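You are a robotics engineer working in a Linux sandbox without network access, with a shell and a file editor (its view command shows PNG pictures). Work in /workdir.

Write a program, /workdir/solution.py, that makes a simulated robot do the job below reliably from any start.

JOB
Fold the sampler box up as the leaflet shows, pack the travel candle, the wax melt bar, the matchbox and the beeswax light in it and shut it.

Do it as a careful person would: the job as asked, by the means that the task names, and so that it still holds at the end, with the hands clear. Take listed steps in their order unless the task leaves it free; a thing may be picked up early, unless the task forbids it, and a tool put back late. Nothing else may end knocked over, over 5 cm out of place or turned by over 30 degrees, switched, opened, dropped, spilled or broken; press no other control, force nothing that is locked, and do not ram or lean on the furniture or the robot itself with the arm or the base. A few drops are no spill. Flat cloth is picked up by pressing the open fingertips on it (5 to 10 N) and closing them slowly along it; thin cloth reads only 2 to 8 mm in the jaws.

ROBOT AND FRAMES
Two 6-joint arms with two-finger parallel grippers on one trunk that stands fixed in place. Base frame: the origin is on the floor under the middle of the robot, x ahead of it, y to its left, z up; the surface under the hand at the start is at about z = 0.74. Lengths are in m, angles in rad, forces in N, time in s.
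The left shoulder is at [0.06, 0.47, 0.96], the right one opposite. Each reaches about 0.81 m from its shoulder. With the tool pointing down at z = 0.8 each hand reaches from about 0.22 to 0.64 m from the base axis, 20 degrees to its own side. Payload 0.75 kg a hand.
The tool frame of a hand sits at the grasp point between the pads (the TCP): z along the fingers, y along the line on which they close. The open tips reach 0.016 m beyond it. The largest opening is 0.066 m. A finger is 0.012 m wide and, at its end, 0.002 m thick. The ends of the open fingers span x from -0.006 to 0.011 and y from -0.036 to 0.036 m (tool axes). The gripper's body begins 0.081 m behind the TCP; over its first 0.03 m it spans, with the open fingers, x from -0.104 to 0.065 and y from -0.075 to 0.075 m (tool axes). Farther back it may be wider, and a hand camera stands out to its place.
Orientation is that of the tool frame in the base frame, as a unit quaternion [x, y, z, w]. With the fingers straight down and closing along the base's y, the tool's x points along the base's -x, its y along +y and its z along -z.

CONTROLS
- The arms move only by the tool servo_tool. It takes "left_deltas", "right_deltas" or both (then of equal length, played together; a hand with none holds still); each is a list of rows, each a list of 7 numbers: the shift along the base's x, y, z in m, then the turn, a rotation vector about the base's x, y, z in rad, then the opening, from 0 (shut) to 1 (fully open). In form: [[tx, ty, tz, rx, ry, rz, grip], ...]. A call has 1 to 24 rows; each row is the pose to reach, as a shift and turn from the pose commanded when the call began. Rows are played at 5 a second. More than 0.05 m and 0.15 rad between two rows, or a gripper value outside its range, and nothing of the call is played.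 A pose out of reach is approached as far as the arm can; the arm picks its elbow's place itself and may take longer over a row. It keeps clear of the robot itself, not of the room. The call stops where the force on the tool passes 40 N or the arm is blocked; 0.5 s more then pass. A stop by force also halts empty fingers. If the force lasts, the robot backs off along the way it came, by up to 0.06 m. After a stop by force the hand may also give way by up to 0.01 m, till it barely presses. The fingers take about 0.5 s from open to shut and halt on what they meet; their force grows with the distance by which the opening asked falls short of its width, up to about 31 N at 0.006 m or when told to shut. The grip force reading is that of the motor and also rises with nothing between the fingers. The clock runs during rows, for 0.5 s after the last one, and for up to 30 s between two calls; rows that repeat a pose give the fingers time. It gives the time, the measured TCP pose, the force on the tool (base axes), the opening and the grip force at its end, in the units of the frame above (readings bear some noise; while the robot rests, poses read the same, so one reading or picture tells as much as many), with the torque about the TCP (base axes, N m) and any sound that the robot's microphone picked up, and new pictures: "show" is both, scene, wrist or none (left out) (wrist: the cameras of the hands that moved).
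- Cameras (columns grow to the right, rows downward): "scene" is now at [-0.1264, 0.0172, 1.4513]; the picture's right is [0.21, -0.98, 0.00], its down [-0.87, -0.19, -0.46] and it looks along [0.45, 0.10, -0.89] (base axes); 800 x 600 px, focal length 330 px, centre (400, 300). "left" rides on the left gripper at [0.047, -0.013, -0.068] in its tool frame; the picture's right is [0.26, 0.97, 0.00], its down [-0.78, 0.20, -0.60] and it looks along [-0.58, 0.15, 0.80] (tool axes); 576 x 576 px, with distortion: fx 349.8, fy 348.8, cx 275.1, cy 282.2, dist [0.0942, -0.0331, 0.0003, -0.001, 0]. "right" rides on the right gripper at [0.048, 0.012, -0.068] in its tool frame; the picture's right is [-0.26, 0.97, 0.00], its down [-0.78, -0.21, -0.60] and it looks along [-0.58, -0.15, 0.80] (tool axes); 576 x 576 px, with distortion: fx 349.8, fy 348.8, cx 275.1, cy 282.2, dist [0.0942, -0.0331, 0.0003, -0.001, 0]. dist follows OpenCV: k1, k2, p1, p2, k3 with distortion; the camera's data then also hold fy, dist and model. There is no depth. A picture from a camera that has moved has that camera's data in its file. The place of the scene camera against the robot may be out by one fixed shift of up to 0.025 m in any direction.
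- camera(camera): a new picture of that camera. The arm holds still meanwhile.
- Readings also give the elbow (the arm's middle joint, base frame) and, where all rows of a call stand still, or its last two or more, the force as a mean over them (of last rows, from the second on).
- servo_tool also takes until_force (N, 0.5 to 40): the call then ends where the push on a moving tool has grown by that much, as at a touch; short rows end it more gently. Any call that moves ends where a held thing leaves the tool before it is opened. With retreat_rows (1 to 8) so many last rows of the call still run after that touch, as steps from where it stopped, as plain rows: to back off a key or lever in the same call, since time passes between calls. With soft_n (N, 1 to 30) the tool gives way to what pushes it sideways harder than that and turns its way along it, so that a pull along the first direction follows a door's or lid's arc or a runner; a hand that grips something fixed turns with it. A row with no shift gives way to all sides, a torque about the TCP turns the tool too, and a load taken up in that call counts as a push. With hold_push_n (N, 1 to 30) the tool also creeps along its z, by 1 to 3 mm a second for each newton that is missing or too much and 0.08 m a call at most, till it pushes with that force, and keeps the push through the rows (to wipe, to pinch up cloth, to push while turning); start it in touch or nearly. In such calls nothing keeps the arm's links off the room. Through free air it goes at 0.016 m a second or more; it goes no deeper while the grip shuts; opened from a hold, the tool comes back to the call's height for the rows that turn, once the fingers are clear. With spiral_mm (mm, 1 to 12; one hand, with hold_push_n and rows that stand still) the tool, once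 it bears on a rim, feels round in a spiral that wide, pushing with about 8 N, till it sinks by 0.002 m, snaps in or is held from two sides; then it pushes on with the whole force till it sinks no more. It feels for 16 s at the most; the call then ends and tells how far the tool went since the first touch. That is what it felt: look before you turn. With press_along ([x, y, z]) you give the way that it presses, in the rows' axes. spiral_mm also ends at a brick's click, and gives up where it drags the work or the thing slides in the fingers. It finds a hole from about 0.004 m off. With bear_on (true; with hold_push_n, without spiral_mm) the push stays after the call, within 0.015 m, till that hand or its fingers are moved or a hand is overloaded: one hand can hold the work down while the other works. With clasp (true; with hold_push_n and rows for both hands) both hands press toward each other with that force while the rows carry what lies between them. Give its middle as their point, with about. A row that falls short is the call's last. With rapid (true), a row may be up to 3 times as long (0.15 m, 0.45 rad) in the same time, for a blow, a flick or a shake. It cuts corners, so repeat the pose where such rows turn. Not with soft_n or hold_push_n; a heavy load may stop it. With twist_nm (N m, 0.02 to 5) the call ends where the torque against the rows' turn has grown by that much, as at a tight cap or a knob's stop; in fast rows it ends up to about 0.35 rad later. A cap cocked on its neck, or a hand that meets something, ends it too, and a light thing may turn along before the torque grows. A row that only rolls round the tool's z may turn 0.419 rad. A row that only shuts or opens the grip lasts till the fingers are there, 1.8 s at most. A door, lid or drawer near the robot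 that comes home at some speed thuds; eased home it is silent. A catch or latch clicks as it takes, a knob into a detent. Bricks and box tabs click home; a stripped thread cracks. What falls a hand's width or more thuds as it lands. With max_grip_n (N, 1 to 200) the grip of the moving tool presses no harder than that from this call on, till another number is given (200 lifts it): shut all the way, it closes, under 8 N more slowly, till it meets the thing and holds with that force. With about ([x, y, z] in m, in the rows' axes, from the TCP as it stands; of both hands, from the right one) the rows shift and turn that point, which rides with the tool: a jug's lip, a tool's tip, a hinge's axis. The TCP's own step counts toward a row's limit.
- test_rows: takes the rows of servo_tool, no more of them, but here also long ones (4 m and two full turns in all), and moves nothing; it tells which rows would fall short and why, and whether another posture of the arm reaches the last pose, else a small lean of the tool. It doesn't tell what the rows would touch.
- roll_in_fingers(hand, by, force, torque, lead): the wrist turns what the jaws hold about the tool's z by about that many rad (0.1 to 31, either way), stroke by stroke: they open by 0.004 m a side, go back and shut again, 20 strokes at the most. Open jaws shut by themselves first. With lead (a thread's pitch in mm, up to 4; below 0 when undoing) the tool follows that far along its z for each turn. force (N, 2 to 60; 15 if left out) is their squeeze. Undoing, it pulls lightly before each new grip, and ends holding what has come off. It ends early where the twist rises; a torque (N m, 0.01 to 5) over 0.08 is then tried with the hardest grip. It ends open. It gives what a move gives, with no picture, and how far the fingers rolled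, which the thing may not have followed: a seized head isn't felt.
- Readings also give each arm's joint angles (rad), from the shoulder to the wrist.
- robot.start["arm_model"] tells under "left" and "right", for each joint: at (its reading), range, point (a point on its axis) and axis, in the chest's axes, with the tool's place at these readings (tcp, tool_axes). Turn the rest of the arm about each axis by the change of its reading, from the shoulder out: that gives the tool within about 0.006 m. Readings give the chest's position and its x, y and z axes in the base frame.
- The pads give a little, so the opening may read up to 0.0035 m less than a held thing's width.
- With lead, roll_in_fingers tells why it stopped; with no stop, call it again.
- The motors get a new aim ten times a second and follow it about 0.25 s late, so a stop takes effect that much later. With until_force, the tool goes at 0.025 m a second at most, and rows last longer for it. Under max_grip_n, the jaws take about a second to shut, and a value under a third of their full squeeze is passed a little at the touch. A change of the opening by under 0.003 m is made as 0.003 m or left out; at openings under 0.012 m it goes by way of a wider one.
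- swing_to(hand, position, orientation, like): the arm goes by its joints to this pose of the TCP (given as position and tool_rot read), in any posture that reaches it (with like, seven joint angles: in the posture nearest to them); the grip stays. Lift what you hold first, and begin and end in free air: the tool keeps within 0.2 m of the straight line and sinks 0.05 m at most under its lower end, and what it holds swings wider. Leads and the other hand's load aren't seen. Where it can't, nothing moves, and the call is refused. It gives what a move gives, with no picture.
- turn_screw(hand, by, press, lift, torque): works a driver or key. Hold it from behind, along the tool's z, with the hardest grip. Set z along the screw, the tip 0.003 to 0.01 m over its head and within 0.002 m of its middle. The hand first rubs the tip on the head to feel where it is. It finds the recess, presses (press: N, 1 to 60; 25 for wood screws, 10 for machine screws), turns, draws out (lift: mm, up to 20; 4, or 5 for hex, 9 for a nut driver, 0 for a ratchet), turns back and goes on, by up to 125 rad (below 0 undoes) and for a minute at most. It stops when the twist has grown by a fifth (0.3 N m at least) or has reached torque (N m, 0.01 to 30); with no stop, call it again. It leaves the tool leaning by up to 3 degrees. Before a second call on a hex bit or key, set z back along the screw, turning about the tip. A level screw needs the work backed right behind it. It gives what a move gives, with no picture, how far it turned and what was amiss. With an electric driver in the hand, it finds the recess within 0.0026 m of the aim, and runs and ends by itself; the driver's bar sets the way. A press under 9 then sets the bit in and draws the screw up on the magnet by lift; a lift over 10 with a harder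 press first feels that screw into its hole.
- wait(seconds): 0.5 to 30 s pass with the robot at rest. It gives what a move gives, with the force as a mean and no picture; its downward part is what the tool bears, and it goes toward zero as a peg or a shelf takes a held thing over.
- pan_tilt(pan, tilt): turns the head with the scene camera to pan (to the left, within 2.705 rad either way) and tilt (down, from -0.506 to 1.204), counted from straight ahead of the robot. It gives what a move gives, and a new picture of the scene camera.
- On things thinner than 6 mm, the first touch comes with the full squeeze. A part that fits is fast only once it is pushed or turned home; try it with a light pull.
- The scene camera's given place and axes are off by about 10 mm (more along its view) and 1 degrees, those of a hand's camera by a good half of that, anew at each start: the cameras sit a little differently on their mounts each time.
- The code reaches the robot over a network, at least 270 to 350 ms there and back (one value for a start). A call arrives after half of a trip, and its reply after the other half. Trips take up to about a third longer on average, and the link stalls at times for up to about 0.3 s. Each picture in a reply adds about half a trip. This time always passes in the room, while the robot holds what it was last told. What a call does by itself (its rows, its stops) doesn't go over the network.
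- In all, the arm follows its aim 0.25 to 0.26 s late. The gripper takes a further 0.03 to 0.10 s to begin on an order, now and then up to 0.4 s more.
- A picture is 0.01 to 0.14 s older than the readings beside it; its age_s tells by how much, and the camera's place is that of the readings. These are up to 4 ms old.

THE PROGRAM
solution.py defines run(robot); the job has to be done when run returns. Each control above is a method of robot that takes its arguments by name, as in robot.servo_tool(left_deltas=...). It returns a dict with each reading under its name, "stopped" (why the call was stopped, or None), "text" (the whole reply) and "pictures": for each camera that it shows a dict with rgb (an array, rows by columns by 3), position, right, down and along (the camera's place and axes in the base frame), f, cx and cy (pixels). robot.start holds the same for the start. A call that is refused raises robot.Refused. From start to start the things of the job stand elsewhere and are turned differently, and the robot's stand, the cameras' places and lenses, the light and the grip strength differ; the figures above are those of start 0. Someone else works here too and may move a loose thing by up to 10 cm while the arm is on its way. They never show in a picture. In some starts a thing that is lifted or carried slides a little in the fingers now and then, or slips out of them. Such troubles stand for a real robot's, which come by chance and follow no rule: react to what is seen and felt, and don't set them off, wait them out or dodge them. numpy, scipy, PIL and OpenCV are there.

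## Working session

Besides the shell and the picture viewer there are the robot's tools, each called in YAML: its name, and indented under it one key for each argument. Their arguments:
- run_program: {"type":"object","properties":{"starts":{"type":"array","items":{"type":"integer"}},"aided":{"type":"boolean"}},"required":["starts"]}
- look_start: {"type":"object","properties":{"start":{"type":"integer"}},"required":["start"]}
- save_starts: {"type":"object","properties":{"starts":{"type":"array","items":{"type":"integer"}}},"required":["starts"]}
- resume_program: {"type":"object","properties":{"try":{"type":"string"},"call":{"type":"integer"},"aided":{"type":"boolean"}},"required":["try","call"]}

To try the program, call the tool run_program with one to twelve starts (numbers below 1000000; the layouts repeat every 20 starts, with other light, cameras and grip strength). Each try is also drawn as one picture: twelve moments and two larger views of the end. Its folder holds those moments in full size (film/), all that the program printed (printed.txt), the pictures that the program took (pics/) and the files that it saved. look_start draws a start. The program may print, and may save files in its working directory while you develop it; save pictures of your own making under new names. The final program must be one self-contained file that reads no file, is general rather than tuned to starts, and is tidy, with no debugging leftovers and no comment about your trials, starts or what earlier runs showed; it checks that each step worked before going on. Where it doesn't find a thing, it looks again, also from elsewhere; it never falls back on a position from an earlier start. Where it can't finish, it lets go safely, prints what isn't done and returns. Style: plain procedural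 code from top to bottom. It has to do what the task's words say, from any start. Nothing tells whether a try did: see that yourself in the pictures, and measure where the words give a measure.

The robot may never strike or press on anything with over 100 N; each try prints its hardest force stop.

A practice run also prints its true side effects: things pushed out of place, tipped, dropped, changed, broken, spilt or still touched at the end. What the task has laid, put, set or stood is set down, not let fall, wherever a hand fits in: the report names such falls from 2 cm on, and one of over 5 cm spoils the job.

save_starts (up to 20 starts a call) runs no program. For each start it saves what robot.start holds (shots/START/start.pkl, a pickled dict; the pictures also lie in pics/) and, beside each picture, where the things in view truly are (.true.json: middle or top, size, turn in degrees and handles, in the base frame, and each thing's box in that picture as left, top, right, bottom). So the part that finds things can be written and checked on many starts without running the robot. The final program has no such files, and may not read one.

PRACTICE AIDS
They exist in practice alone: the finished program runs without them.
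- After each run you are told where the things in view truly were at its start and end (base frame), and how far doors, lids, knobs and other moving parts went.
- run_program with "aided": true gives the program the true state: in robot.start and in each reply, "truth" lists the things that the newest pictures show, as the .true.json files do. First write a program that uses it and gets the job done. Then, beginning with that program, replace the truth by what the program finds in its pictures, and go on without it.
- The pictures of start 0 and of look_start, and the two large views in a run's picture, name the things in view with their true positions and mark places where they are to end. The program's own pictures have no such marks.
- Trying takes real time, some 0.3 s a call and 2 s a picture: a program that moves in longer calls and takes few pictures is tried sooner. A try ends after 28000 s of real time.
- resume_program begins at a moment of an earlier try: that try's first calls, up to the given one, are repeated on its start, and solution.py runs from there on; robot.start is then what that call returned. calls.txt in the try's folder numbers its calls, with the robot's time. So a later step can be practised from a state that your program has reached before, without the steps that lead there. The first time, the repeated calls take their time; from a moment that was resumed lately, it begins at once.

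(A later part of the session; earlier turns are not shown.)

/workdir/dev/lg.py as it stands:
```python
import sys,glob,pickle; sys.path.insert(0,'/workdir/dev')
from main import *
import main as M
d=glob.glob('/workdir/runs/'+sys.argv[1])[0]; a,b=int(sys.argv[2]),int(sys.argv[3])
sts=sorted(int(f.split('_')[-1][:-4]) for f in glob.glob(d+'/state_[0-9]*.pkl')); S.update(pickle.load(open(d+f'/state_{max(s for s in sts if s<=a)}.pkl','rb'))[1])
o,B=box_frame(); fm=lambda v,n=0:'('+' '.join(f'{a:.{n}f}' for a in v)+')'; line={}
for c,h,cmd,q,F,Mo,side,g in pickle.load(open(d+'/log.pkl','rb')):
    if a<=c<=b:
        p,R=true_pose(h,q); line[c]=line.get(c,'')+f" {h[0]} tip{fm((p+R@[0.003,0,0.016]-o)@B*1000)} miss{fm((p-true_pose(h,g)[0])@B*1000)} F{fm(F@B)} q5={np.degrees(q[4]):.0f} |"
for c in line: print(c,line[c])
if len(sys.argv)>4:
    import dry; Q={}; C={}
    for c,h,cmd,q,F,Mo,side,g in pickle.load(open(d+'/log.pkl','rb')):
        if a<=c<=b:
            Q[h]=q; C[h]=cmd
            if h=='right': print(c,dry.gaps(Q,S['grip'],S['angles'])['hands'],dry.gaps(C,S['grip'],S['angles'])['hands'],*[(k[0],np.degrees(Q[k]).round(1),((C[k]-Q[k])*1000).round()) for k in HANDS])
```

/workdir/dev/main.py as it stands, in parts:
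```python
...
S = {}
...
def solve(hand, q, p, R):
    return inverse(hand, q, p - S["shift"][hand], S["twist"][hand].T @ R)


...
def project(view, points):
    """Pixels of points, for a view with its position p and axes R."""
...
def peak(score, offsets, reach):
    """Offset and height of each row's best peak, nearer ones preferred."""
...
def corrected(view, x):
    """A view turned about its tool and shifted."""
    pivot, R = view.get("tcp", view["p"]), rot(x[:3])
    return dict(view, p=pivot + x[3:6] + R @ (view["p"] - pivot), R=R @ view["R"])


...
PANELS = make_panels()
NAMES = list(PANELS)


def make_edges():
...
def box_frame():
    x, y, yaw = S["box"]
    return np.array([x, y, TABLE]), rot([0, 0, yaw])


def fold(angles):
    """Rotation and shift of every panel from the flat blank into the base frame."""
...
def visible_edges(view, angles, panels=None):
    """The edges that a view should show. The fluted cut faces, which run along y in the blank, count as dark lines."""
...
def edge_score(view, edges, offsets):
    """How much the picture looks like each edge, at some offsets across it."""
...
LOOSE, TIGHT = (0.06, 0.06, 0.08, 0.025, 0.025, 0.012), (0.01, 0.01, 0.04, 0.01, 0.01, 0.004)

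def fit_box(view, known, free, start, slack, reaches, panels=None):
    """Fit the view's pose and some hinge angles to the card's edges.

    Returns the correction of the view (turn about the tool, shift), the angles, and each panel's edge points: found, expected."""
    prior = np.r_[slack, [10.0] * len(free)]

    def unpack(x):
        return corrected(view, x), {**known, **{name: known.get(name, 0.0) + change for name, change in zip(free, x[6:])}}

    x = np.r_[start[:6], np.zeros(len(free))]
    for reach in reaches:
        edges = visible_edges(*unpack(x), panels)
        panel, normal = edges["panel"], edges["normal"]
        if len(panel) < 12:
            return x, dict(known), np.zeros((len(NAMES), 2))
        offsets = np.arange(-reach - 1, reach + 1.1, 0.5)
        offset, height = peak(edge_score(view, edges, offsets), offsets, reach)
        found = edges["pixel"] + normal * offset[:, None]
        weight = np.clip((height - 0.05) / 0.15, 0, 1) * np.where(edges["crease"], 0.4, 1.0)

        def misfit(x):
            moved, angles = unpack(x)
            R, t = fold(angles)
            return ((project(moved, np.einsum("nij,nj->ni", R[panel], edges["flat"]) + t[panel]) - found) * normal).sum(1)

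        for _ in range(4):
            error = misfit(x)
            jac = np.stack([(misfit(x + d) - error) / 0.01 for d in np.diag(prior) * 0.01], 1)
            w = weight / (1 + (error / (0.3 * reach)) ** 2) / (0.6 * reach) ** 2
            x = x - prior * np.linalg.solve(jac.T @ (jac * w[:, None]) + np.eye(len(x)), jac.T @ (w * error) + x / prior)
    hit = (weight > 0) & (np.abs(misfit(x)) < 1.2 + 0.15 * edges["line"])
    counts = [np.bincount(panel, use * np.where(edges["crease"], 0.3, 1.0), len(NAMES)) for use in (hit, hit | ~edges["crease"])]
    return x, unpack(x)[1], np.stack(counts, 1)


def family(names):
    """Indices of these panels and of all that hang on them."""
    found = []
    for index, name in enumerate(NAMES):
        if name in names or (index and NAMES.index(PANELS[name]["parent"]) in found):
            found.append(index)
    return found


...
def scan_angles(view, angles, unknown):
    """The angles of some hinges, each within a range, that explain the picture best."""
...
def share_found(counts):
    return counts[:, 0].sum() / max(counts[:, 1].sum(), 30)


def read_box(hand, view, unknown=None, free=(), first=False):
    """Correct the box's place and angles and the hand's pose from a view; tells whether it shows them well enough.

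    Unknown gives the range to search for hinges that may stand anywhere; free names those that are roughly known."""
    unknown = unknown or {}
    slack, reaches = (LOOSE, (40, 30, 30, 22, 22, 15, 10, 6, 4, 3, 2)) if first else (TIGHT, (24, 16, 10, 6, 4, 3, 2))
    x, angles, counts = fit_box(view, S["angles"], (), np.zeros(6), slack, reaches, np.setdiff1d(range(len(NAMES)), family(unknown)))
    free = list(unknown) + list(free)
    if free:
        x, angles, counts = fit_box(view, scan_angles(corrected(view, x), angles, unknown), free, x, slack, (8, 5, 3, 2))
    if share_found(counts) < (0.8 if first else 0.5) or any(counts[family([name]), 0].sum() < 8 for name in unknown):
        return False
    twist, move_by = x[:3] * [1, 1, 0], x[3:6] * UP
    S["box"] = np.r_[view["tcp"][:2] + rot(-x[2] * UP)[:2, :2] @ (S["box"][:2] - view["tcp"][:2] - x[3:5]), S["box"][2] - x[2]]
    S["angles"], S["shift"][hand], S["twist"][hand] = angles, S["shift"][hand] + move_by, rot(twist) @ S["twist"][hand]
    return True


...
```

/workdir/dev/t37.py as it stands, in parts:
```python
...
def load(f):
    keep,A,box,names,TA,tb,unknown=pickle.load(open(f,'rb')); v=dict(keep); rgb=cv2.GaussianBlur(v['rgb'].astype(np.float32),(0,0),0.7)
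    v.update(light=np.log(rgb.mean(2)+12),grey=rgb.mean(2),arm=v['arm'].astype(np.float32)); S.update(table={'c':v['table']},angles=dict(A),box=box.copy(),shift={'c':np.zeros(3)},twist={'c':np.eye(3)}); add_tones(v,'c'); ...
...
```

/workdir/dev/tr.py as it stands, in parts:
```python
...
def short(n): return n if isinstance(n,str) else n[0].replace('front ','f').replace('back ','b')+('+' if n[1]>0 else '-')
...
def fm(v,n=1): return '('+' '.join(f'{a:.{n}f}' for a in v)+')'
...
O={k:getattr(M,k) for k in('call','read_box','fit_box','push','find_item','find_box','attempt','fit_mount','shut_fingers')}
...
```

View /workdir/pics/m.png

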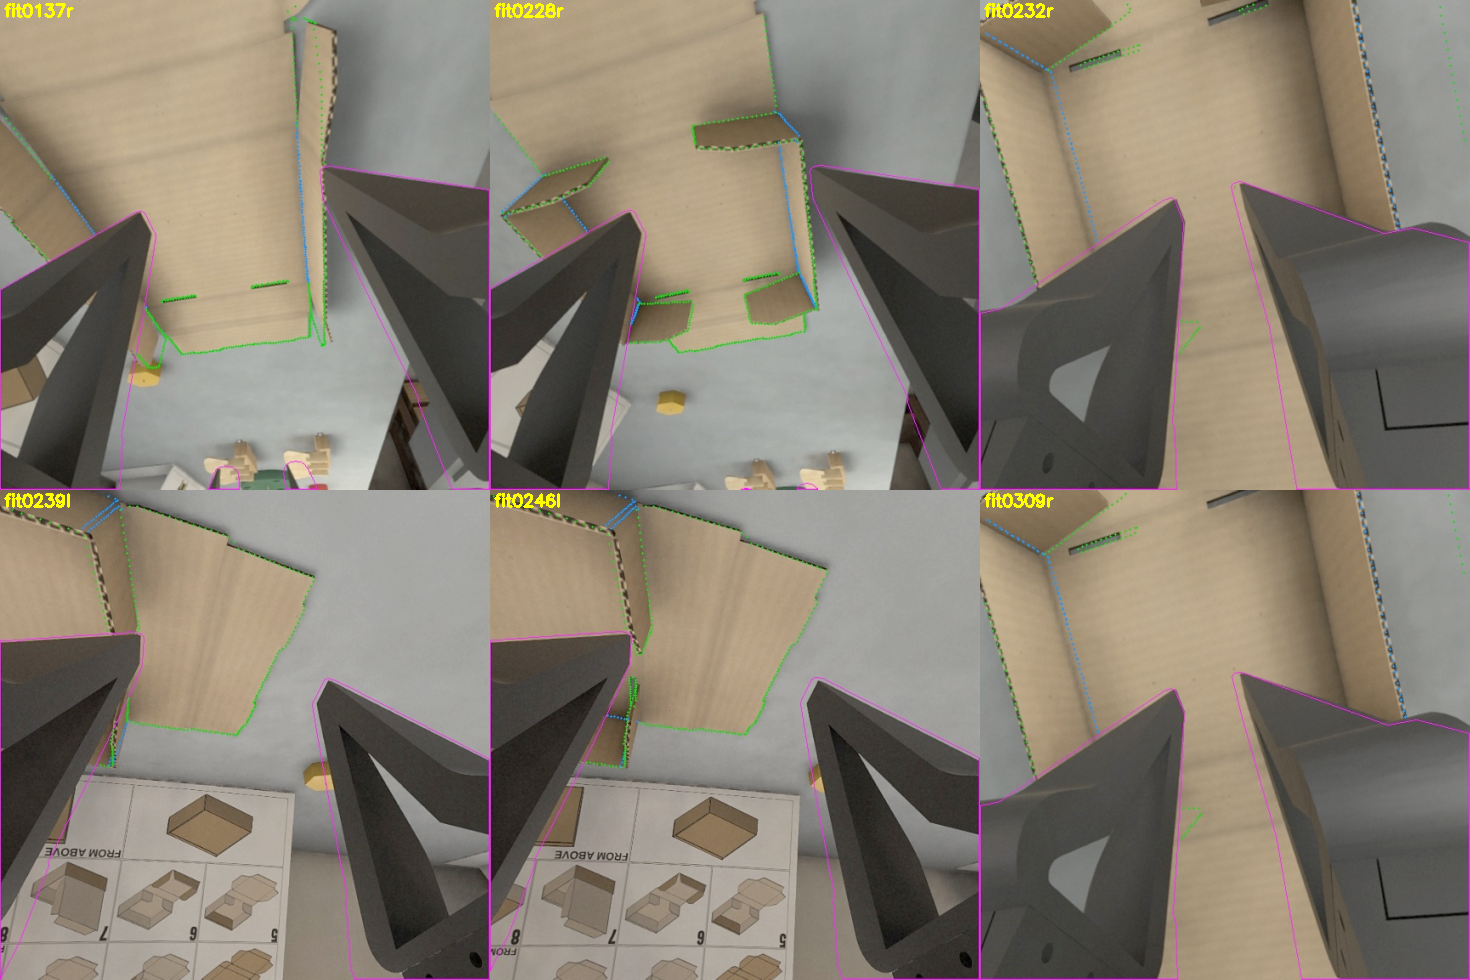

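```bash
cd /workdir; grep -n "def pry" -A42 dev/old2/act.py | head -80; grep -n "inner" dev/old2/act.py | head -20; python dev/lg.py runs/093_start18 239 247; python dev/lg.py runs/093_start4 278 313
```

```text
135:def pry(hand, name, edge, R, end, over=20.0, narrow=0.5, squeeze=6.5):
136-    """Crease flat card: press a fingertip against a panel's cut edge and carry the edge up briskly by friction.
137-
138-    End gives the angles that the hinges are to reach."""
139-    out, start = outward(name), {hinge: S["angles"].get(hinge, 0.0) for hinge in end}
140-    height = spot(name, edge, {})[2]
141-
142-    def tip(share, gap=0.0, above=0.0):
143-        angles = {hinge: start[hinge] + share * (end[hinge] - start[hinge]) for hinge in end}
144-        slope = sum(angles.values())
145-        turned = np.interp(slope, (12, 50), (0, over))
146-        bite = np.interp(slope, (55, 90), (np.clip(height, 0, 0.008), 0.016))
147-        point = spot(name, edge, angles) - bite * polar(out, 82 + turned) + gap * out + above * UP
148-        where = pad(point, turn(PANELS[name]["axis"], turned) @ R, np.interp(slope, (40, 70), (1, narrow)), out)
149-        return where, -np.interp(slope, (32, 70), (squeeze, 2)) * out
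150-
151-    down = 6 * UP * (height < 0.008)
152-    travel(hand, tip(0, 0.007, 0.02)[0][:2], 1, 0.11)
153-    place(hand, tip(0, 0.007, 0.004)[0][:2])
154-    stroke = [(tip(0, 0.007)[0], 0 * UP)]
155-    stroke += [(tip(0, gap)[0], -share * squeeze * out - down) for gap, share in ((0.007, 0), (0.004, 0.2), (0, 0.6), (0, 1))]
156-    push(hand, stroke, "in")
157-    if down.any():
158-        p, R1 = pose(hand)
159-        error = (p + tip_corners(1) @ R1.T)[:, 2].min() - TABLE
160-        print("   z error %.1f" % (error * 1000))
161-        S["shift"][hand] = S["shift"][hand] - np.clip(error, -0.004, 0.004) * UP
162-    rows = 2 + int(np.linalg.norm(spot(name, edge, end) - spot(name, edge, {})) / 0.012)
163-    stroke = [(tip(0)[0], -squeeze * out - 0.4 * down)] + [tip(share) for share in np.linspace(0, 1, rows + 1)[1:] ** 1.4]
164-    push(hand, stroke, "pried")
165-    withdraw(hand, 0.05 * UP + 0.015 * out)
166-
167-
168-def sweep(hand, name, edge, R, end, press=2.0, dwell=6.0):
169-    """Push a lifted panel over with the shut fingers and keep it there till the crease has set."""
170-    out, start = outward(name), S["angles"][name]
171-    face = 111.5 - np.degrees(np.arctan2(-R[:, 2] @ out, -R[2, 2]))
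172-
173-    def tip(angle, gap=0.0):
174-        point = spot(name, edge, {name: angle}) - np.interp(angle, (60, 100), (0.016, 0.01)) * polar(out, max(angle, face)) + gap * out
175-        return at(np.r_[point[:2], max(point[2], 0.002)], R, 0, -out)
176-
177-    travel(hand, tip(start, 0.012), 0, 0.08)
235:    front, top = S["angles"]["front"], S["angles"].get("top", 0.0) + S["angles"].get("inner", 0.0)
237:    def behind(reach, front, top, inner=0.0, gap=0.002):
238:        point = spot("inner", np.array([0, -0.1376 - reach, -gap]), {"front": front, "top": top, "inner": inner})
249:    push(hand, [(behind(0.024 + 0.00025 * inner, 90, 97, inner), 2.5 * Y - 5 * UP) for inner in (5, 15, 25, 35, 45)], "inner")
255:    """Hold the front wall up with one finger and bring the inner wall down against the ears with the other."""Traceback (most recent call last):
  File "/workdir/dev/lg.py", line 4, in <module>
    d=glob.glob('/workdir/runs/'+sys.argv[1])[0]; a,b=int(sys.argv[2]),int(sys.argv[3])
      ~~~~~~~~~~~~~~~~~~~~~~~~~~~~~~~~~~~~~~~^^^
IndexError: list index out of range
Traceback (most recent call last):
  File "/workdir/dev/lg.py", line 4, in <module>
    d=glob.glob('/workdir/runs/'+sys.argv[1])[0]; a,b=int(sys.argv[2]),int(sys.argv[3])
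      ~~~~~~~~~~~~~~~~~~~~~~~~~~~~~~~~~~~~~~~^^^
IndexError: list index out of range
```

```bash
cd /workdir; cat dev/lg.py; python dev/lg.py 093_start18 239 254; python dev/lg.py 093_start4 278 318
```

```text
import sys,glob,pickle; sys.path.insert(0,'/workdir/dev')
from main import *
import main as M
d=glob.glob('/workdir/runs/'+sys.argv[1])[0]; a,b=int(sys.argv[2]),int(sys.argv[3])
sts=sorted(int(f.split('_')[-1][:-4]) for f in glob.glob(d+'/state_[0-9]*.pkl')); S.update(pickle.load(open(d+f'/state_{max(s for s in sts if s<=a)}.pkl','rb'))[1])
o,B=box_frame(); fm=lambda v,n=0:'('+' '.join(f'{a:.{n}f}' for a in v)+')'; line={}
for c,h,cmd,q,F,Mo,side,g in pickle.load(open(d+'/log.pkl','rb')):
    if a<=c<=b:
        p,R=true_pose(h,q); line[c]=line.get(c,'')+f" {h[0]} tip{fm((p+R@[0.003,0,0.016]-o)@B*1000)} miss{fm((p-true_pose(h,g)[0])@B*1000)} F{fm(F@B)} q5={np.degrees(q[4]):.0f} |"
for c in line: print(c,line[c])
if len(sys.argv)>4:
    import dry; Q={}; C={}
    for c,h,cmd,q,F,Mo,side,g in pickle.load(open(d+'/log.pkl','rb')):
        if a<=c<=b:
            Q[h]=q; C[h]=cmd
            if h=='right': print(c,dry.gaps(Q,S['grip'],S['angles'])['hands'],dry.gaps(C,S['grip'],S['angles'])['hands'],*[(k[0],np.degrees(Q[k]).round(1),((C[k]-Q[k])*1000).round()) for k in HANDS])
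240  l tip(6 -159 20) miss(1 1 1) F(-1 2 2) q5=47 | r tip(8 39 -15) miss(-0 -1 4) F(-2 -4 8) q5=35 |
241  l tip(4 -160 3) miss(-1 0 -0) F(5 -5 2) q5=45 | r tip(8 39 -15) miss(-0 -1 4) F(-2 -3 9) q5=35 |
242  l tip(17 -134 6) miss(-2 3 10) F(2 -3 -0) q5=45 | r tip(12 35 -15) miss(-2 7 -0) F(0 2 6) q5=35 |
243  l tip(18 -124 40) miss(1 -0 -1) F(5 -7 0) q5=60 | r tip(13 35 -15) miss(-1 5 0) F(0 1 5) q5=36 |
244  l tip(19 -139 88) miss(1 -0 -2) F(-6 7 -2) q5=65 | r tip(13 35 -15) miss(4 -4 4) F(-0 -5 10) q5=36 |
245  l tip(82 -135 100) miss(-1 0 -1) F(-4 6 -2) q5=51 | r tip(13 36 -15) miss(4 -4 4) F(-1 -4 10) q5=35 |
247  l tip(9 -164 22) miss(0 -0 3) F(-2 2 2) q5=46 | r tip(12 36 -15) miss(4 -4 4) F(1 -4 10) q5=35 |
248  l tip(9 -163 4) miss(-0 0 0) F(4 -4 2) q5=44 | r tip(12 36 -15) miss(4 -3 4) F(1 -4 8) q5=35 |
249  l tip(20 -138 5) miss(-3 3 9) F(3 -3 -1) q5=44 | r tip(12 35 -15) miss(-2 7 -0) F(0 3 5) q5=36 |
250  l tip(21 -127 39) miss(0 0 -1) F(6 -6 1) q5=59 | r tip(13 35 -15) miss(-1 5 0) F(-0 2 6) q5=35 |
251  l tip(21 -142 86) miss(-0 0 -2) F(-5 7 -2) q5=64 | r tip(13 36 -15) miss(4 -4 4) F(1 -5 10) q5=36 |
252  l tip(87 -139 99) miss(-0 -1 -1) F(-4 7 -2) q5=50 | r tip(13 36 -15) miss(4 -3 4) F(-0 -5 9) q5=35 |
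254  l tip(9 -161 21) miss(0 2 2) F(-2 2 3) q5=46 | r tip(12 37 -15) miss(4 -3 4) F(-1 -4 9) q5=36 |
279  l tip(4 -160 26) miss(-1 0 2) F(-2 1 2) q5=50 | r tip(15 51 7) miss(-11 -9 25) F(-0 -5 26) q5=31 |
280  l tip(7 -160 9) miss(2 0 0) F(-2 -1 5) q5=47 | r tip(15 51 7) miss(-11 -9 25) F(-1 -4 24) q5=31 |
281  l tip(5 -159 9) miss(-0 1 1) F(10 -7 7) q5=47 | r tip(15 51 7) miss(-11 -9 25) F(-0 -4 25) q5=31 |
282  l tip(5 -159 9) miss(-0 1 0) F(8 -3 5) q5=47 | r tip(15 51 7) miss(-11 -9 25) F(-0 -5 26) q5=31 |
283  l tip(4 -159 9) miss(-1 1 0) F(-3 6 13) q5=47 | r tip(15 51 7) miss(-11 -9 25) F(-0 -6 24) q5=31 |
284  l tip(12 -143 10) miss(-6 -6 8) F(0 -9 0) q5=47 | r tip(15 52 7) miss(-17 2 21) F(1 9 30) q5=31 |
285  l tip(14 -136 38) miss(-2 -13 -6) F(9 -14 3) q5=62 | r tip(15 52 7) miss(-16 0 21) F(-0 7 27) q5=31 |
286  l tip(16 -153 85) miss(1 -2 -3) F(-6 6 -2) q5=67 | r tip(15 51 7) miss(-11 -9 25) F(-1 -3 28) q5=31 |
287  l tip(81 -134 104) miss(-2 1 -1) F(-4 6 -1) q5=50 | r tip(15 51 7) miss(-11 -9 25) F(-1 -3 28) q5=31 |
289  l tip(6 -159 26) miss(1 -2 2) F(-1 2 2) q5=50 | r tip(15 52 7) miss(-11 -9 25) F(-1 -4 27) q5=31 |
290  l tip(4 -157 8) miss(-1 0 0) F(5 -4 2) q5=48 | r tip(15 52 7) miss(-11 -9 25) F(-1 -3 26) q5=31 |
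291  l tip(9 -142 11) miss(-9 -9 9) F(5 -16 1) q5=48 | r tip(14 52 7) miss(-17 2 21) F(4 13 29) q5=31 |
292  l tip(12 -133 40) miss(-5 -13 -3) F(7 -17 5) q5=62 | r tip(14 52 7) miss(-16 0 21) F(1 7 28) q5=31 |
293  l tip(14 -149 89) miss(2 -1 -1) F(-6 6 -2) q5=67 | r tip(15 52 7) miss(-11 -9 25) F(2 -1 27) q5=31 |
294  l tip(81 -132 103) miss(-2 1 -2) F(-4 6 -2) q5=50 | r tip(15 52 7) miss(-11 -9 25) F(0 -1 26) q5=31 |
296  l tip(7 -158 26) miss(1 -1 1) F(-2 1 1) q5=50 | r tip(14 52 7) miss(-11 -9 25) F(2 -1 28) q5=31 |
297  l tip(5 -156 8) miss(-0 1 0) F(5 -5 4) q5=48 | r tip(14 52 7) miss(-11 -9 25) F(1 -1 27) q5=31 |
298  l tip(10 -142 11) miss(-8 -9 9) F(5 -14 2) q5=47 | r tip(14 52 7) miss(-17 2 21) F(-1 9 28) q5=31 |
299  l tip(13 -133 39) miss(-5 -13 -3) F(6 -16 3) q5=61 | r tip(14 52 7) miss(-16 1 21) F(-1 6 27) q5=31 |
300  l tip(15 -147 88) miss(2 1 -1) F(-5 5 -2) q5=65 | r tip(14 52 7) miss(-11 -8 25) F(2 -0 27) q5=31 |
301  l tip(82 -132 104) miss(-1 -1 -0) F(-4 6 -2) q5=51 | r tip(14 52 7) miss(-11 -8 25) F(1 1 28) q5=31 |
303  l tip(7 -159 25) miss(1 -2 1) F(-2 1 2) q5=49 | r tip(14 52 7) miss(-11 -8 25) F(1 -0 27) q5=31 |
304  l tip(5 -157 8) miss(-1 0 -0) F(8 -8 6) q5=47 | r tip(14 52 7) miss(-11 -8 25) F(1 -1 27) q5=31 |
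305  l tip(9 -156 8) miss(2 1 -0) F(-6 5 -3) q5=47 | r tip(14 52 7) miss(-11 -8 25) F(1 1 27) q5=31 |
306  l tip(2 -154 12) miss(-4 2 4) F(2 -2 -2) q5=48 | r tip(14 52 7) miss(-11 -8 25) F(1 -1 26) q5=31 |
307  l tip(6 -157 9) miss(0 -0 0) F(-8 6 -2) q5=47 | r tip(14 52 7) miss(-11 -8 25) F(0 -1 27) q5=31 |
308  l tip(12 -142 10) miss(-6 -5 9) F(3 -9 1) q5=48 | r tip(14 52 7) miss(-16 1 21) F(1 8 29) q5=31 |
309  l tip(11 -74 91) miss(0 -5 -4) F(6 -9 1) q5=65 | r tip(14 52 7) miss(-13 -5 23) F(2 3 28) q5=31 |
310  l tip(11 -92 137) miss(-0 -2 -4) F(1 0 -2) q5=72 | r tip(14 52 7) miss(-11 -8 25) F(0 -1 28) q5=31 |
311  l tip(86 -131 106) miss(1 1 1) F(-4 6 -1) q5=51 | r tip(14 52 7) miss(-11 -8 25) F(2 0 27) q5=31 |
313  l tip(7 -191 34) miss(0 -1 1) F(4 -2 3) q5=48 | r tip(14 52 7) miss(-11 -8 25) F(1 -0 27) q5=31 |
314  l tip(7 -173 30) miss(-0 0 -1) F(5 -2 3) q5=48 | r tip(14 52 7) miss(-11 -8 25) F(1 -2 27) q5=31 |
315  l tip(8 -73 74) miss(-2 -2 -1) F(6 -6 2) q5=40 | r tip(14 52 7) miss(-14 -4 23) F(-1 2 26) q5=31 |
316  l tip(9 -48 62) miss(-2 -1 11) F(13 -16 14) q5=56 | r tip(14 52 7) miss(-13 -5 24) F(3 3 26) q5=31 |
317  l tip(4 -39 57) miss(-9 6 39) F(2 -3 6) q5=54 | r tip(14 52 7) miss(-14 -4 23) F(1 2 6) q5=31 |
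318  l tip(4 -39 114) miss(-0 -0 -4) F(1 -1 -3) q5=61 | r tip(14 52 7) miss(0 -0 0) F(0 0 3) q5=31 |
```

```bash
cd /workdir; cat > dev/t38.py <<'E'
import sys; sys.path.insert(0,'/workdir/dev')
from t37 import *
from tr import short,fm
import main as M
M.read_box=__import__('tr').O['read_box']; M.fit_box=__import__('tr').O['fit_box']
def result(v,box):
    # tcp in box frame after the look
    o,B=box_frame(); return (v['tcp']+S['shift']['c']-o)@B*1000
def reference(v,A,box,TA,tb):
    best=None
    for d in [(0,0),(8,0),(-8,0),(0,8),(0,-8),(8,8),(-8,8),(8,-8),(-8,-8)]:
        S['box']=box.copy(); x,a,c=M.fit_box(v,{**A,**TA},(),np.r_[0,0,0,np.array(d)/1000,0],TIGHT,(24,16,10,6,4,3,2)); s=share_found(c)
        if best is None or s>best[0]: best=(s,x)
        if s>0.88: break
    s,x=best; o,B=box_frame(); return s,(v['tcp']+x[3:6]-o)@B*1000,x
if __name__=='__main__':
  import os
  ref=pickle.load(open('/workdir/dev/ref.pkl','rb')) if os.path.exists('/workdir/dev/ref.pkl') else {}
  for f in sorted(sum([glob.glob(f'/workdir/runs/{p}/views/*') for p in sys.argv[1:]],[])):
    v,A,box,TA,tb,unknown=load(f)
    if not TA or max(TA.values())<20: continue
    names=pickle.load(open(f,'rb'))[3]
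    if f not in ref: ref[f]=reference(v,A,box,TA,tb)
    s,p,x=ref[f]; S['box']=box.copy(); t0=time.time()
    last={}; of=M.fit_box
    def fb(*a): r=of(*a); last['r']=r; return r
    M.fit_box=fb; osh=M.share_found; shares_=[]
    M.share_found=lambda c:(shares_.append(osh(c)),shares_[-1])[1]
    ok=M.read_box('c',v,unknown,[n for n in names if n not in (unknown or {})]); M.fit_box=of; M.share_found=osh
    e=result(v,box)-p; bad={short(k):f"{S['angles'].get(k,0):.0f}/{TA[k]:.0f}" for k in TA if abs(S['angles'].get(k,0)-TA[k])>4}
    if not ok or np.abs(e).max()>1.5 or bad or s<0.75: print(f[14:25],f[-9:-4],f'ref {s:.2f}',fm(x[3:6]*1000,0),'| OK' if ok else '| NO',f'{shares_[-1]:.2f}',fm(e),*[f'{k}={w}' for k,w in bad.items()],f'{time.time()-t0:.1f}s')
  pickle.dump(ref,open('/workdir/dev/ref.pkl','wb'))
E
cd /tmp; (python /workdir/dev/t38.py 093_start18 > /tmp/a.txt &  python /workdir/dev/t38.py 093_start4 093_start1 > /tmp/b.txt; wait); cat /tmp/a.txt /tmp/b.txt
```

```text
093_start18 0061l ref 0.99 (3 -1 2) | OK 0.91 (-0.3 -5.4 1.3) 0.4s
093_start18 0096r ref 0.98 (-3 -2 -1) | OK 0.98 (0.3 0.3 2.1) 0.4s
093_start18 0106r ref 0.88 (0 1 -1) | OK 0.60 (0.6 -0.4 0.3) bear+=0/-8 0.4s
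093_start18 0113r ref 0.94 (-1 2 4) | OK 0.82 (-2.7 7.9 0.2) fear+=0/-8 bear+=0/-8 0.1s
093_start18 0120l ref 0.99 (-4 12 2) | OK 0.97 (-0.0 0.1 0.2) fear+=0/-8 bear+=0/-8 0.4s
093_start18 0131l ref 0.94 (2 0 -1) | OK 0.84 (2.3 -6.3 2.9) fear+=0/-8 bear+=0/-8 fear-=0/-8 bear-=0/-8 0.4s
093_start18 0137r ref 0.90 (5 -10 -7) | OK 0.65 (-0.2 -2.6 -2.2) fear+=0/-8 bear+=0/-8 fear-=0/-8 bear-=0/-8 0.2s
093_start18 0157l ref 0.86 (4 -1 -0) | OK 0.85 (0.7 -0.1 -0.0) bear+=0/-8 0.5s
093_start18 0166l ref 0.85 (4 -1 0) | OK 0.82 (0.3 -0.1 -0.2) bear+=0/-8 0.5s
093_start18 0179l ref 0.71 (-1 0 1) | OK 0.81 (0.0 -0.3 -0.9) 0.5s
093_start18 0184r ref 0.91 (-1 -3 1) | OK 0.74 (0.7 -2.6 -0.6) bear+=0/-8 bear-=0/-8 0.2s
093_start18 0192r ref 0.90 (-1 2 0) | OK 0.83 (-0.7 -0.6 0.1) bear+=0/-8 bear-=0/-8 0.2s
093_start18 0195l ref 0.68 (4 -2 3) | OK 0.77 (0.1 -0.1 -0.1) 0.2s
093_start18 0232r ref 0.96 (14 -6 8) | OK 0.61 (17.2 -12.8 -21.2) 0.2s
093_start18 0239l ref 0.94 (-4 3 -2) | OK 0.87 (0.0 -4.0 -4.4) front=-4/0 bear-=86/72 2.5s
093_start18 0246l ref 0.93 (4 -9 3) | OK 0.87 (0.2 -5.5 -3.9) front=-5/0 bear-=86/72 2.4s
093_start18 0253l ref 0.91 (0 -4 1) | OK 0.86 (0.0 -5.1 -4.3) front=-5/0 bear-=86/72 2.4s
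093_start18 0260l ref 0.92 (1 -6 2) | OK 0.88 (0.1 -5.7 -4.0) front=-5/0 bear-=86/72 2.5s
093_start18 0270l ref 0.92 (1 -4 2) | OK 0.88 (0.0 -5.2 -4.3) front=-5/0 bear-=86/72 2.5s
093_start18 0277l ref 0.92 (1 -5 1) | OK 0.85 (0.0 -5.5 -4.3) front=-5/0 bear-=86/72 2.5s
093_start18 0284l ref 0.92 (1 -5 2) | OK 0.87 (0.0 -5.5 -4.3) front=-5/0 bear-=86/72 2.4s
093_start18 0294l ref 0.93 (-0 -5 3) | OK 0.87 (0.0 -5.8 -4.1) front=-5/0 bear-=86/72 2.3s
093_start18 0305r ref 0.79 (3 1 14) | OK 0.65 (-3.1 -2.8 0.2) bear+=81/76 bear-=86/68 0.2s
093_start18 0309r ref 0.97 (12 -12 7) | OK 0.55 (16.7 -16.0 -24.6) front=-5/0 bear+=81/76 bear-=86/68 0.2s
093_start18 0314l ref 0.94 (3 -1 1) | OK 0.79 (-0.3 -4.5 -2.2) top=-6/-0 inner=4/-0 bear+=81/76 side-=83/92 bear-=86/60 2.4s
093_start18 0321l ref 0.90 (0 -4 3) | OK 0.82 (-0.0 -5.6 -4.7) front=-4/0 bear+=81/76 bear-=86/68 2.6s
093_start18 0328l ref 0.90 (-1 -4 2) | OK 0.84 (0.0 -5.8 -4.7) front=-4/0 bear+=81/76 bear-=86/68 2.4s
093_start18 0335l ref 0.89 (-1 -4 3) | OK 0.83 (-0.1 -5.4 -4.8) front=-4/0 bear-=86/68 2.7s
093_start18 0342l ref 0.91 (-0 -4 3) | OK 0.84 (0.0 -5.7 -4.5) front=-4/0 bear-=86/69 2.5s
093_start18 0349l ref 0.93 (2 4 3) | OK 0.82 (0.0 -5.0 -5.1) front=-4/0 bear-=86/69 2.5s
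093_start18 0356l ref 0.91 (-1 -3 2) | OK 0.83 (-0.0 -5.7 -5.1) front=-4/0 bear-=86/69 2.6s
093_start18 0363l ref 0.88 (-1 -6 3) | OK 0.82 (0.0 -5.9 -4.9) front=-4/0 bear-=86/69 2.5s
093_start1/ 0116r ref 0.99 (2 1 1) | OK 0.90 (0.7 -5.4 1.2) 0.4s
093_start1/ 0151r ref 0.94 (3 3 -5) | OK 0.89 (0.1 -0.2 0.1) side-=6/26 0.2s
093_start1/ 0155r ref 0.87 (2 2 4) | OK 0.91 (-0.5 0.1 0.4) side-=6/26 0.1s
093_start1/ 0179l ref 0.81 (1 2 -0) | OK 0.51 (0.2 -4.1 -1.7) side-=91/84 bear-=0/-10 0.4s
093_start1/ 0186l ref 0.96 (1 2 -1) | OK 0.59 (5.9 0.0 0.9) side-=91/84 fear-=0/-10 bear-=0/-10 0.1s
093_start1/ 0193r ref 1.00 (-7 -5 -2) | OK 1.00 (0.2 -0.2 0.6) side-=91/84 fear-=0/-10 bear-=0/-10 0.4s
093_start1/ 0202r ref 0.97 (6 5 1) | OK 0.63 (0.5 -5.1 0.4) fear+=0/-37 bear+=0/-37 side-=91/84 fear-=0/-10 bear-=0/-10 0.4s
093_start1/ 0208l ref 0.88 (-7 1 -1) | OK 0.62 (6.0 -0.4 -3.3) fear+=0/-37 side-=91/84 fear-=0/-10 bear-=0/-10 0.2s
093_start1/ 0230r ref 0.86 (8 -1 0) | OK 0.82 (-0.6 -0.2 -0.2) bear-=0/-10 0.5s
093_start1/ 0241r ref 0.82 (3 -1 0) | OK 0.82 (-0.3 -0.1 -0.1) bear-=0/-10 0.5s
093_start1/ 0251l ref 0.97 (-1 0 7) | OK 0.69 (-0.8 -0.5 -1.0) bear+=0/-37 bear-=0/-10 0.2s
093_start1/ 0259l ref 0.97 (3 1 1) | OK 0.83 (-0.0 -1.3 -1.0) bear+=0/-37 bear-=0/-10 0.2s
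093_start1/ 0269r ref 0.77 (-2 4 0) | OK 0.82 (-0.3 -0.2 -0.2) bear-=0/-10 0.8s
093_start4/ 0135r ref 0.88 (1 -1 -1) | OK 0.83 (-0.7 -0.8 -0.0) bear+=0/-4 0.4s
093_start4/ 0144r ref 0.86 (-1 -2 1) | OK 0.74 (0.0 -0.9 -0.6) bear+=0/-9 0.4s
093_start4/ 0151r ref 0.96 (-0 5 3) | OK 0.71 (-0.6 -2.2 2.1) fear+=0/-9 bear+=0/-9 0.1s
093_start4/ 0158l ref 0.98 (-12 -2 -0) | OK 0.98 (-0.2 -0.1 0.1) bear+=0/-9 0.4s
093_start4/ 0169l ref 0.97 (1 1 1) | OK 0.84 (0.1 0.3 -1.2) bear+=0/-9 fear-=0/-22 bear-=0/-22 0.4s
093_start4/ 0175r ref 0.86 (4 3 -7) | OK 0.69 (0.7 -0.6 -0.6) fear+=0/-9 bear+=0/-9 bear-=0/-22 0.2s
093_start4/ 0195l ref 0.81 (-6 4 0) | OK 0.81 (0.2 -0.1 -0.1) bear+=0/-9 0.5s
093_start4/ 0208l ref 0.85 (-1 -2 1) | OK 0.79 (-0.2 -1.5 -0.2) bear+=0/-9 0.5s
093_start4/ 0213r ref 0.90 (1 3 1) | OK 0.82 (2.5 -0.4 2.8) bear+=0/-9 bear-=0/-22 0.2s
093_start4/ 0222r ref 0.90 (4 -0 -3) | OK 0.85 (-1.0 -0.2 0.9) bear+=0/-9 bear-=0/-22 0.2s
093_start4/ 0225l ref 0.69 (-10 -6 -3) | OK 0.72 (-0.1 -2.1 -0.1) 0.2s
093_start4/ 0278l ref 0.96 (-4 -2 7) | OK 0.83 (0.4 -0.5 -0.8) bear+=82/65 side-=87/92 bear-=87/76 2.5s
093_start4/ 0288l ref 0.91 (0 1 5) | OK 0.88 (0.3 -1.6 -0.3) top=-5/0 bear+=82/64 side-=87/91 bear-=87/75 2.4s
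093_start4/ 0295l ref 0.91 (1 -1 5) | OK 0.87 (0.3 -1.5 -0.5) top=-3/2 bear+=82/65 bear-=87/75 2.5s
093_start4/ 0302l ref 0.94 (1 -1 5) | OK 0.90 (0.1 -0.7 -1.0) bear+=82/64 bear-=87/75 2.5s
093_start4/ 0312l ref 0.91 (0 0 4) | OK 0.87 (0.2 -0.4 -1.5) bear+=82/64 bear-=87/75 2.6s
093_start4/ 0323r ref 0.77 (3 -3 -4) | OK 0.53 (-0.7 -4.9 1.0) front=25/50 inner=0/15 bear+=82/66 side-=87/82 bear-=87/71 0.2s
093_start4/ 0327r ref 0.87 (7 -6 4) | OK 0.86 (1.8 -2.2 -1.6) front=25/50 top=7/37 inner=0/15 bear+=82/66 side-=87/82 bear-=87/71 0.1s
093_start4/ 0333l ref 0.40 (5 -8 3) | NO 0.34 (1.8 -9.2 -2.7) front=25/50 top=7/37 inner=0/15 bear+=82/66 side-=87/83 bear-=87/70 2.7s
093_start4/ 0335l ref 0.56 (-11 -16 2) | OK 0.51 (-7.4 -17.5 -4.7) front=43/50 inner=-6/15 bear+=82/66 side-=87/82 bear-=87/70 2.7s
```

```bash
cd /workdir; cp dev/main.py dev/main_v1.py; python - <<'E'
s=open('dev/main.py').read()
a=s.index("def fit_box("); b=s.index("def family(")
s=s[:a]+'''def fit_box(view, known, free, start, slack, reaches, panels=None):
    """Fit the view's pose and some hinge angles to the card's edges.

    Returns the correction of the view (turn about the tool, shift), the angles, and each panel's edge points: found, expected."""
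    prior = np.r_[slack, [8.0] * len(free)]
    floor = np.r_[[-np.inf] * 6, [-known.get(name, 0.0) - 60 * (name in EARS) for name in free]]

    def unpack(x):
        return corrected(view, x), {**known, **{name: known.get(name, 0.0) + change for name, change in zip(free, x[6:])}}

    x = np.maximum(np.r_[start[:6], np.zeros(len(free))], floor)
    for reach in reaches:
        edges = visible_edges(*unpack(x), panels)
        panel, normal = edges["panel"], edges["normal"]
        if len(panel) < 12:
            return x, dict(known), np.zeros((len(NAMES), 2))
        offsets = np.arange(-reach - 1, reach + 1.1, 0.5)
        offset, height = peak(edge_score(view, edges, offsets), offsets, reach)
        found = edges["pixel"] + normal * offset[:, None]
        weight = np.clip((height - 0.05) / 0.15, 0, 1) * np.where(edges["crease"], 0.4, 1.0)

        def misfit(x):
            moved, angles = unpack(x)
            R, t = fold(angles)
            return ((project(moved, np.einsum("nij,nj->ni", R[panel], edges["flat"]) + t[panel]) - found) * normal).sum(1)

        error = misfit(x)
        slopes = np.stack([(misfit(x + d) - error) / 0.01 for d in np.diag(prior) * 0.01], 1)
        for _ in range(4):
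            w, jac = weight / (1 + (error / (0.3 * reach)) ** 2) / (0.6 * reach) ** 2, slopes.copy()
            for _ in range(2):
                step = np.linalg.solve(jac.T @ (jac * w[:, None]) + np.eye(len(x)), jac.T @ (w * error) + x / prior)
                jac[:, (x <= floor) & (step > 0)] = 0
            x = np.maximum(x - prior * step, floor)
            error = misfit(x)
    hit = (weight > 0) & (np.abs(error) < 1.2 + 0.15 * edges["line"])
    counts = [np.bincount(panel, use * np.where(edges["crease"], 0.3, 1.0), len(NAMES)) for use in (hit, hit | ~edges["crease"])]
    return x, unpack(x)[1], np.stack(counts, 1)


'''+s[b:]
s=s.replace("NAMES = list(PANELS)\n","NAMES = list(PANELS)\nEARS = list(product((\"front ear\", \"back ear\"), (1, -1)))\n")
a=s.index("def read_box("); b=s.index("    twist, move_by = x[:3]")
s=s[:a]+'''def merit(fit):
    return fit[2].sum(0) @ [1.5, -0.5]


def best_fit(view, angles, loose, first, panels=None):
    """The best of several fits that begin at different places."""
    if first:
        return fit_box(view, angles, (), np.zeros(6), LOOSE, (40, 30, 30, 22, 22, 15, 10, 6, 4, 3, 2))
    fits = []
    for dx, dy in product((0, -0.008, 0.008), repeat=2):
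        x = fit_box(view, angles, (), np.r_[0, 0, 0, dx, dy, 0], TIGHT, (24, 16, 10, 6), panels)[0]
        fits.append(fit_box(view, angles, loose, x, TIGHT, (8, 5, 3, 2), panels))
        if share_found(fits[-1][2]) > 0.96:
            break
    return max(fits, key=merit)


def read_box(hand, view, unknown=None, first=False):
    """Correct the box's place and angles and the hand's pose from a view; tells whether it shows them well enough.

    Unknown gives the range to search for hinges that may stand anywhere; the others that have been bent are roughly known."""
    unknown = unknown or {}
    loose = [name for name in NAMES if name in unknown or abs(S["angles"].get(name, 0.0)) > 3]
    fits = [best_fit(view, S["angles"], loose, first)]
    if unknown and share_found(fits[0][2]) < 0.96:
        x, angles, _ = best_fit(view, S["angles"], loose, first, np.setdiff1d(range(len(NAMES)), family(unknown)))
        fits.append(best_fit(corrected(view, x), scan_angles(corrected(view, x), angles, unknown), loose, first))
        fits[1] = fit_box(view, fits[1][1], loose, x + fits[1][0][:6], TIGHT, (4, 3, 2))
    x, angles, counts = max(fits, key=merit)
    if share_found(counts) < (0.8 if first else 0.6) or any(counts[family([name]), 0].sum() < 8 for name in unknown):
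        return False
'''+s[b:]
open('dev/main.py','w').write(s)
E
sed -i "s/ok=M.read_box('c',v,unknown,\[n for n in names if n not in (unknown or {})\])/ok=M.read_box('c',v,unknown)/" dev/t38.py
python - <<'E'
s=open('/workdir/dev/t38.py').read()
s=s.replace("    last={};","""    for e in M.EARS:
        if -15<TA.get(e,0)<-3 and abs(A.get(e,0))<1: S['angles'][e]=-10.
        elif TA.get(e,0)<-3 and abs(A.get(e,0))<1: S['angles'][e]=TA[e]+4
    if unknown and 'front' in unknown: unknown={**unknown}; S['angles']['inner']=max(4,A.get('inner',0)) if TA.get('inner',0)>3 else 0
    last={};""")
open('/workdir/dev/t38.py','w').write(s)
E
cd /tmp; (python /workdir/dev/t38.py 093_start18 > /tmp/a.txt &  python /workdir/dev/t38.py 093_start4 093_start1 > /tmp/b.txt; wait); cat /tmp/a.txt /tmp/b.txt
```

```text
Traceback (most recent call last):
  File "/workdir/dev/t38.py", line 33, in <module>
    ok=M.read_box('c',v,unknown); M.fit_box=of; M.share_found=osh
  File "/workdir/dev/main.py", line 704, in read_box
    fits[1] = fit_box(view, fits[1][1], loose, x + fits[1][0][:6], TIGHT, (4, 3, 2))
                                               ~~^~~~~~~~~~~~~~~~
ValueError: operands could not be broadcast together with shapes (7,) (6,) 
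Traceback (most recent call last):
  File "/workdir/dev/t38.py", line 33, in <module>
    ok=M.read_box('c',v,unknown); M.fit_box=of; M.share_found=osh
  File "/workdir/dev/main.py", line 704, in read_box
    fits[1] = fit_box(view, fits[1][1], loose, x + fits[1][0][:6], TIGHT, (4, 3, 2))
                                               ~~^~~~~~~~~~~~~~~~
ValueError: operands could not be broadcast together with shapes (7,) (6,) 
```

```bash
cd /workdir; python - <<'E'
s=open('dev/main.py').read()
a=s.index("        fits.append(best_fit(corrected(view, x)"); b=s.index("    x, angles, counts = max(fits, key=merit)")
s=s[:a]+"        fits.append(best_fit(view, scan_angles(corrected(view, x), angles, unknown), loose, first))\n"+s[b:]
open('dev/main.py','w').write(s)
E
cd /tmp; (python /workdir/dev/t38.py 093_start18 > /tmp/a.txt &  python /workdir/dev/t38.py 093_start4 093_start1 > /tmp/b.txt; wait); cat /tmp/a.txt /tmp/b.txt
```

```text
093_start18 0068l ref 0.92 (-1 -1 -1) | OK 0.99 (-0.8 4.9 -0.6) 2.1s
093_start18 0096r ref 0.98 (-3 -2 -1) | OK 0.98 (0.4 0.3 2.1) 2.1s
093_start18 0106r ref 0.87 (0 1 -1) | OK 0.86 (-0.9 -1.9 -0.9) 3.3s
093_start18 0131l ref 0.94 (2 0 -1) | OK 0.93 (2.1 -0.8 1.3) 3.1s
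093_start18 0179l ref 0.71 (-1 0 1) | OK 0.81 (0.2 -0.3 -0.9) 4.5s
093_start18 0195l ref 0.68 (4 -2 3) | OK 0.82 (0.1 -0.2 -0.2) 1.5s
093_start18 0232r ref 0.96 (14 -6 8) | OK 0.95 (-1.0 -1.4 -2.6) 1.0s
093_start18 0239l ref 0.94 (-4 3 -2) | OK 0.95 (-0.2 -0.7 0.0) side-=80/84 bear-=86/72 4.5s
093_start18 0246l ref 0.93 (4 -10 3) | OK 0.83 (-0.1 -3.4 -0.6) side-=78/84 bear-=86/72 5.8s
093_start18 0253l ref 0.92 (0 -4 1) | OK 0.84 (-0.1 -4.0 -0.3) side+=70/84 fear+=77/82 side-=71/84 bear-=86/72 5.6s
093_start18 0260l ref 0.92 (1 -6 2) | OK 0.86 (-0.0 -3.8 -0.3) side-=74/84 bear-=86/72 5.8s
093_start18 0270l ref 0.90 (1 -4 2) | OK 0.86 (0.1 -2.4 -0.4) side-=71/84 bear-=86/72 6.1s
093_start18 0277l ref 0.92 (1 -4 1) | OK 0.88 (0.1 -2.6 -0.3) side-=73/84 bear-=86/72 5.9s
093_start18 0284l ref 0.92 (1 -5 2) | OK 0.86 (-0.0 -4.0 -0.5) side+=71/84 fear+=78/82 side-=72/84 bear-=86/72 6.1s
093_start18 0294l ref 0.93 (-0 -5 3) | OK 0.88 (0.0 -3.3 -0.5) side-=73/84 bear-=86/72 6.0s
093_start18 0305r ref 0.79 (3 1 14) | OK 0.87 (-0.2 3.8 0.2) bear-=73/68 2.1s
093_start18 0309r ref 0.97 (12 -12 7) | OK 0.97 (-1.3 -1.6 -2.8) bear+=81/76 bear-=86/68 1.0s
093_start18 0314l ref 0.94 (3 -1 1) | OK 0.87 (0.0 -0.7 -0.2) bear+=81/76 side-=83/92 bear-=86/60 5.8s
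093_start18 0321l ref 0.90 (0 -4 3) | OK 0.89 (-0.1 -3.5 -0.6) side+=71/81 bear+=81/76 side-=72/84 bear-=86/68 6.0s
093_start18 0328l ref 0.90 (-1 -4 2) | OK 0.82 (0.2 -2.8 -0.3) bear+=81/76 side-=71/84 bear-=86/68 5.5s
093_start18 0335l ref 0.89 (-1 -4 3) | OK 0.88 (-0.1 -3.2 -1.0) side-=73/84 bear-=86/68 6.8s
093_start18 0342l ref 0.91 (-0 -4 3) | OK 0.88 (0.0 -3.4 -0.6) side+=70/80 side-=72/84 bear-=86/69 6.6s
093_start18 0349l ref 0.93 (2 4 3) | OK 0.82 (0.3 -2.6 -0.8) side-=69/84 bear-=86/69 6.4s
093_start18 0356l ref 0.91 (-1 -2 2) | OK 0.79 (-0.1 -4.6 -2.0) side-=74/84 bear-=86/69 5.9s
093_start18 0363l ref 0.88 (-1 -6 3) | OK 0.88 (0.0 -3.4 -0.9) side+=70/80 side-=72/84 bear-=86/69 6.0s
093_start1/ 0151r ref 0.94 (3 3 -5) | OK 0.93 (-0.0 -0.4 0.1) side-=10/26 1.5s
093_start1/ 0155r ref 0.87 (2 2 4) | OK 0.86 (-0.4 -0.3 0.0) side-=5/26 0.9s
093_start1/ 0162l ref 0.97 (-10 -6 0) | OK 0.96 (-0.2 -1.5 0.7) 0.8s
093_start1/ 0193r ref 1.00 (-7 -5 -2) | OK 1.00 (0.2 -0.2 0.6) side-=91/84 0.1s
093_start1/ 0202r ref 0.97 (6 5 1) | OK 0.99 (0.1 0.1 -0.2) side-=91/84 2.3s
093_start4/ 0135r ref 0.88 (1 -1 -1) | OK 0.90 (-1.8 -1.3 -0.5) 3.0s
093_start4/ 0144r ref 0.86 (-1 -2 1) | OK 0.87 (0.3 -1.6 -1.0) 2.6s
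093_start4/ 0151r ref 0.96 (-0 5 3) | OK 0.95 (0.3 2.1 -3.3) 0.8s
093_start4/ 0208l ref 0.85 (-1 -2 1) | OK 0.87 (-0.3 -1.6 -0.3) 5.9s
093_start4/ 0225l ref 0.69 (-10 -6 -3) | OK 0.75 (-0.4 -2.6 0.1) 2.0s
093_start4/ 0271r ref 0.83 (7 -2 3) | OK 0.87 (-0.9 -1.0 -1.8) 1.1s
093_start4/ 0278l ref 0.96 (-4 -2 7) | OK 0.94 (-0.0 0.6 0.3) bear+=82/65 bear-=87/76 6.3s
093_start4/ 0288l ref 0.91 (0 1 5) | OK 0.94 (-0.1 -0.9 0.1) bear+=82/64 bear-=87/75 6.1s
093_start4/ 0295l ref 0.91 (1 -1 5) | OK 0.93 (0.0 -1.0 0.1) bear+=82/65 bear-=87/75 5.8s
093_start4/ 0302l ref 0.94 (1 -1 5) | OK 0.93 (-0.0 -0.6 0.0) bear+=82/64 bear-=87/75 5.6s
093_start4/ 0312l ref 0.91 (0 0 4) | OK 0.92 (0.2 0.1 -0.3) bear+=82/64 bear-=87/75 6.5s
093_start4/ 0323r ref 0.77 (3 -3 -4) | OK 0.89 (-0.5 -0.6 0.7) front=37/50 inner=0/15 2.4s
093_start4/ 0327r ref 0.87 (7 -6 4) | OK 0.95 (-1.1 -0.8 -1.4) front=25/50 top=7/37 inner=0/15 bear+=82/66 bear-=87/71 1.1s
093_start4/ 0333l ref 0.40 (5 -8 3) | NO 0.39 (1.8 -9.2 -2.7) front=25/50 top=7/37 inner=4/15 bear+=82/66 side-=87/83 bear-=87/70 5.3s
093_start4/ 0335l ref 0.56 (-11 -16 2) | OK 0.82 (0.9 -0.0 -0.8) inner=3/15 bear+=82/66 bear-=87/70 7.5s
```

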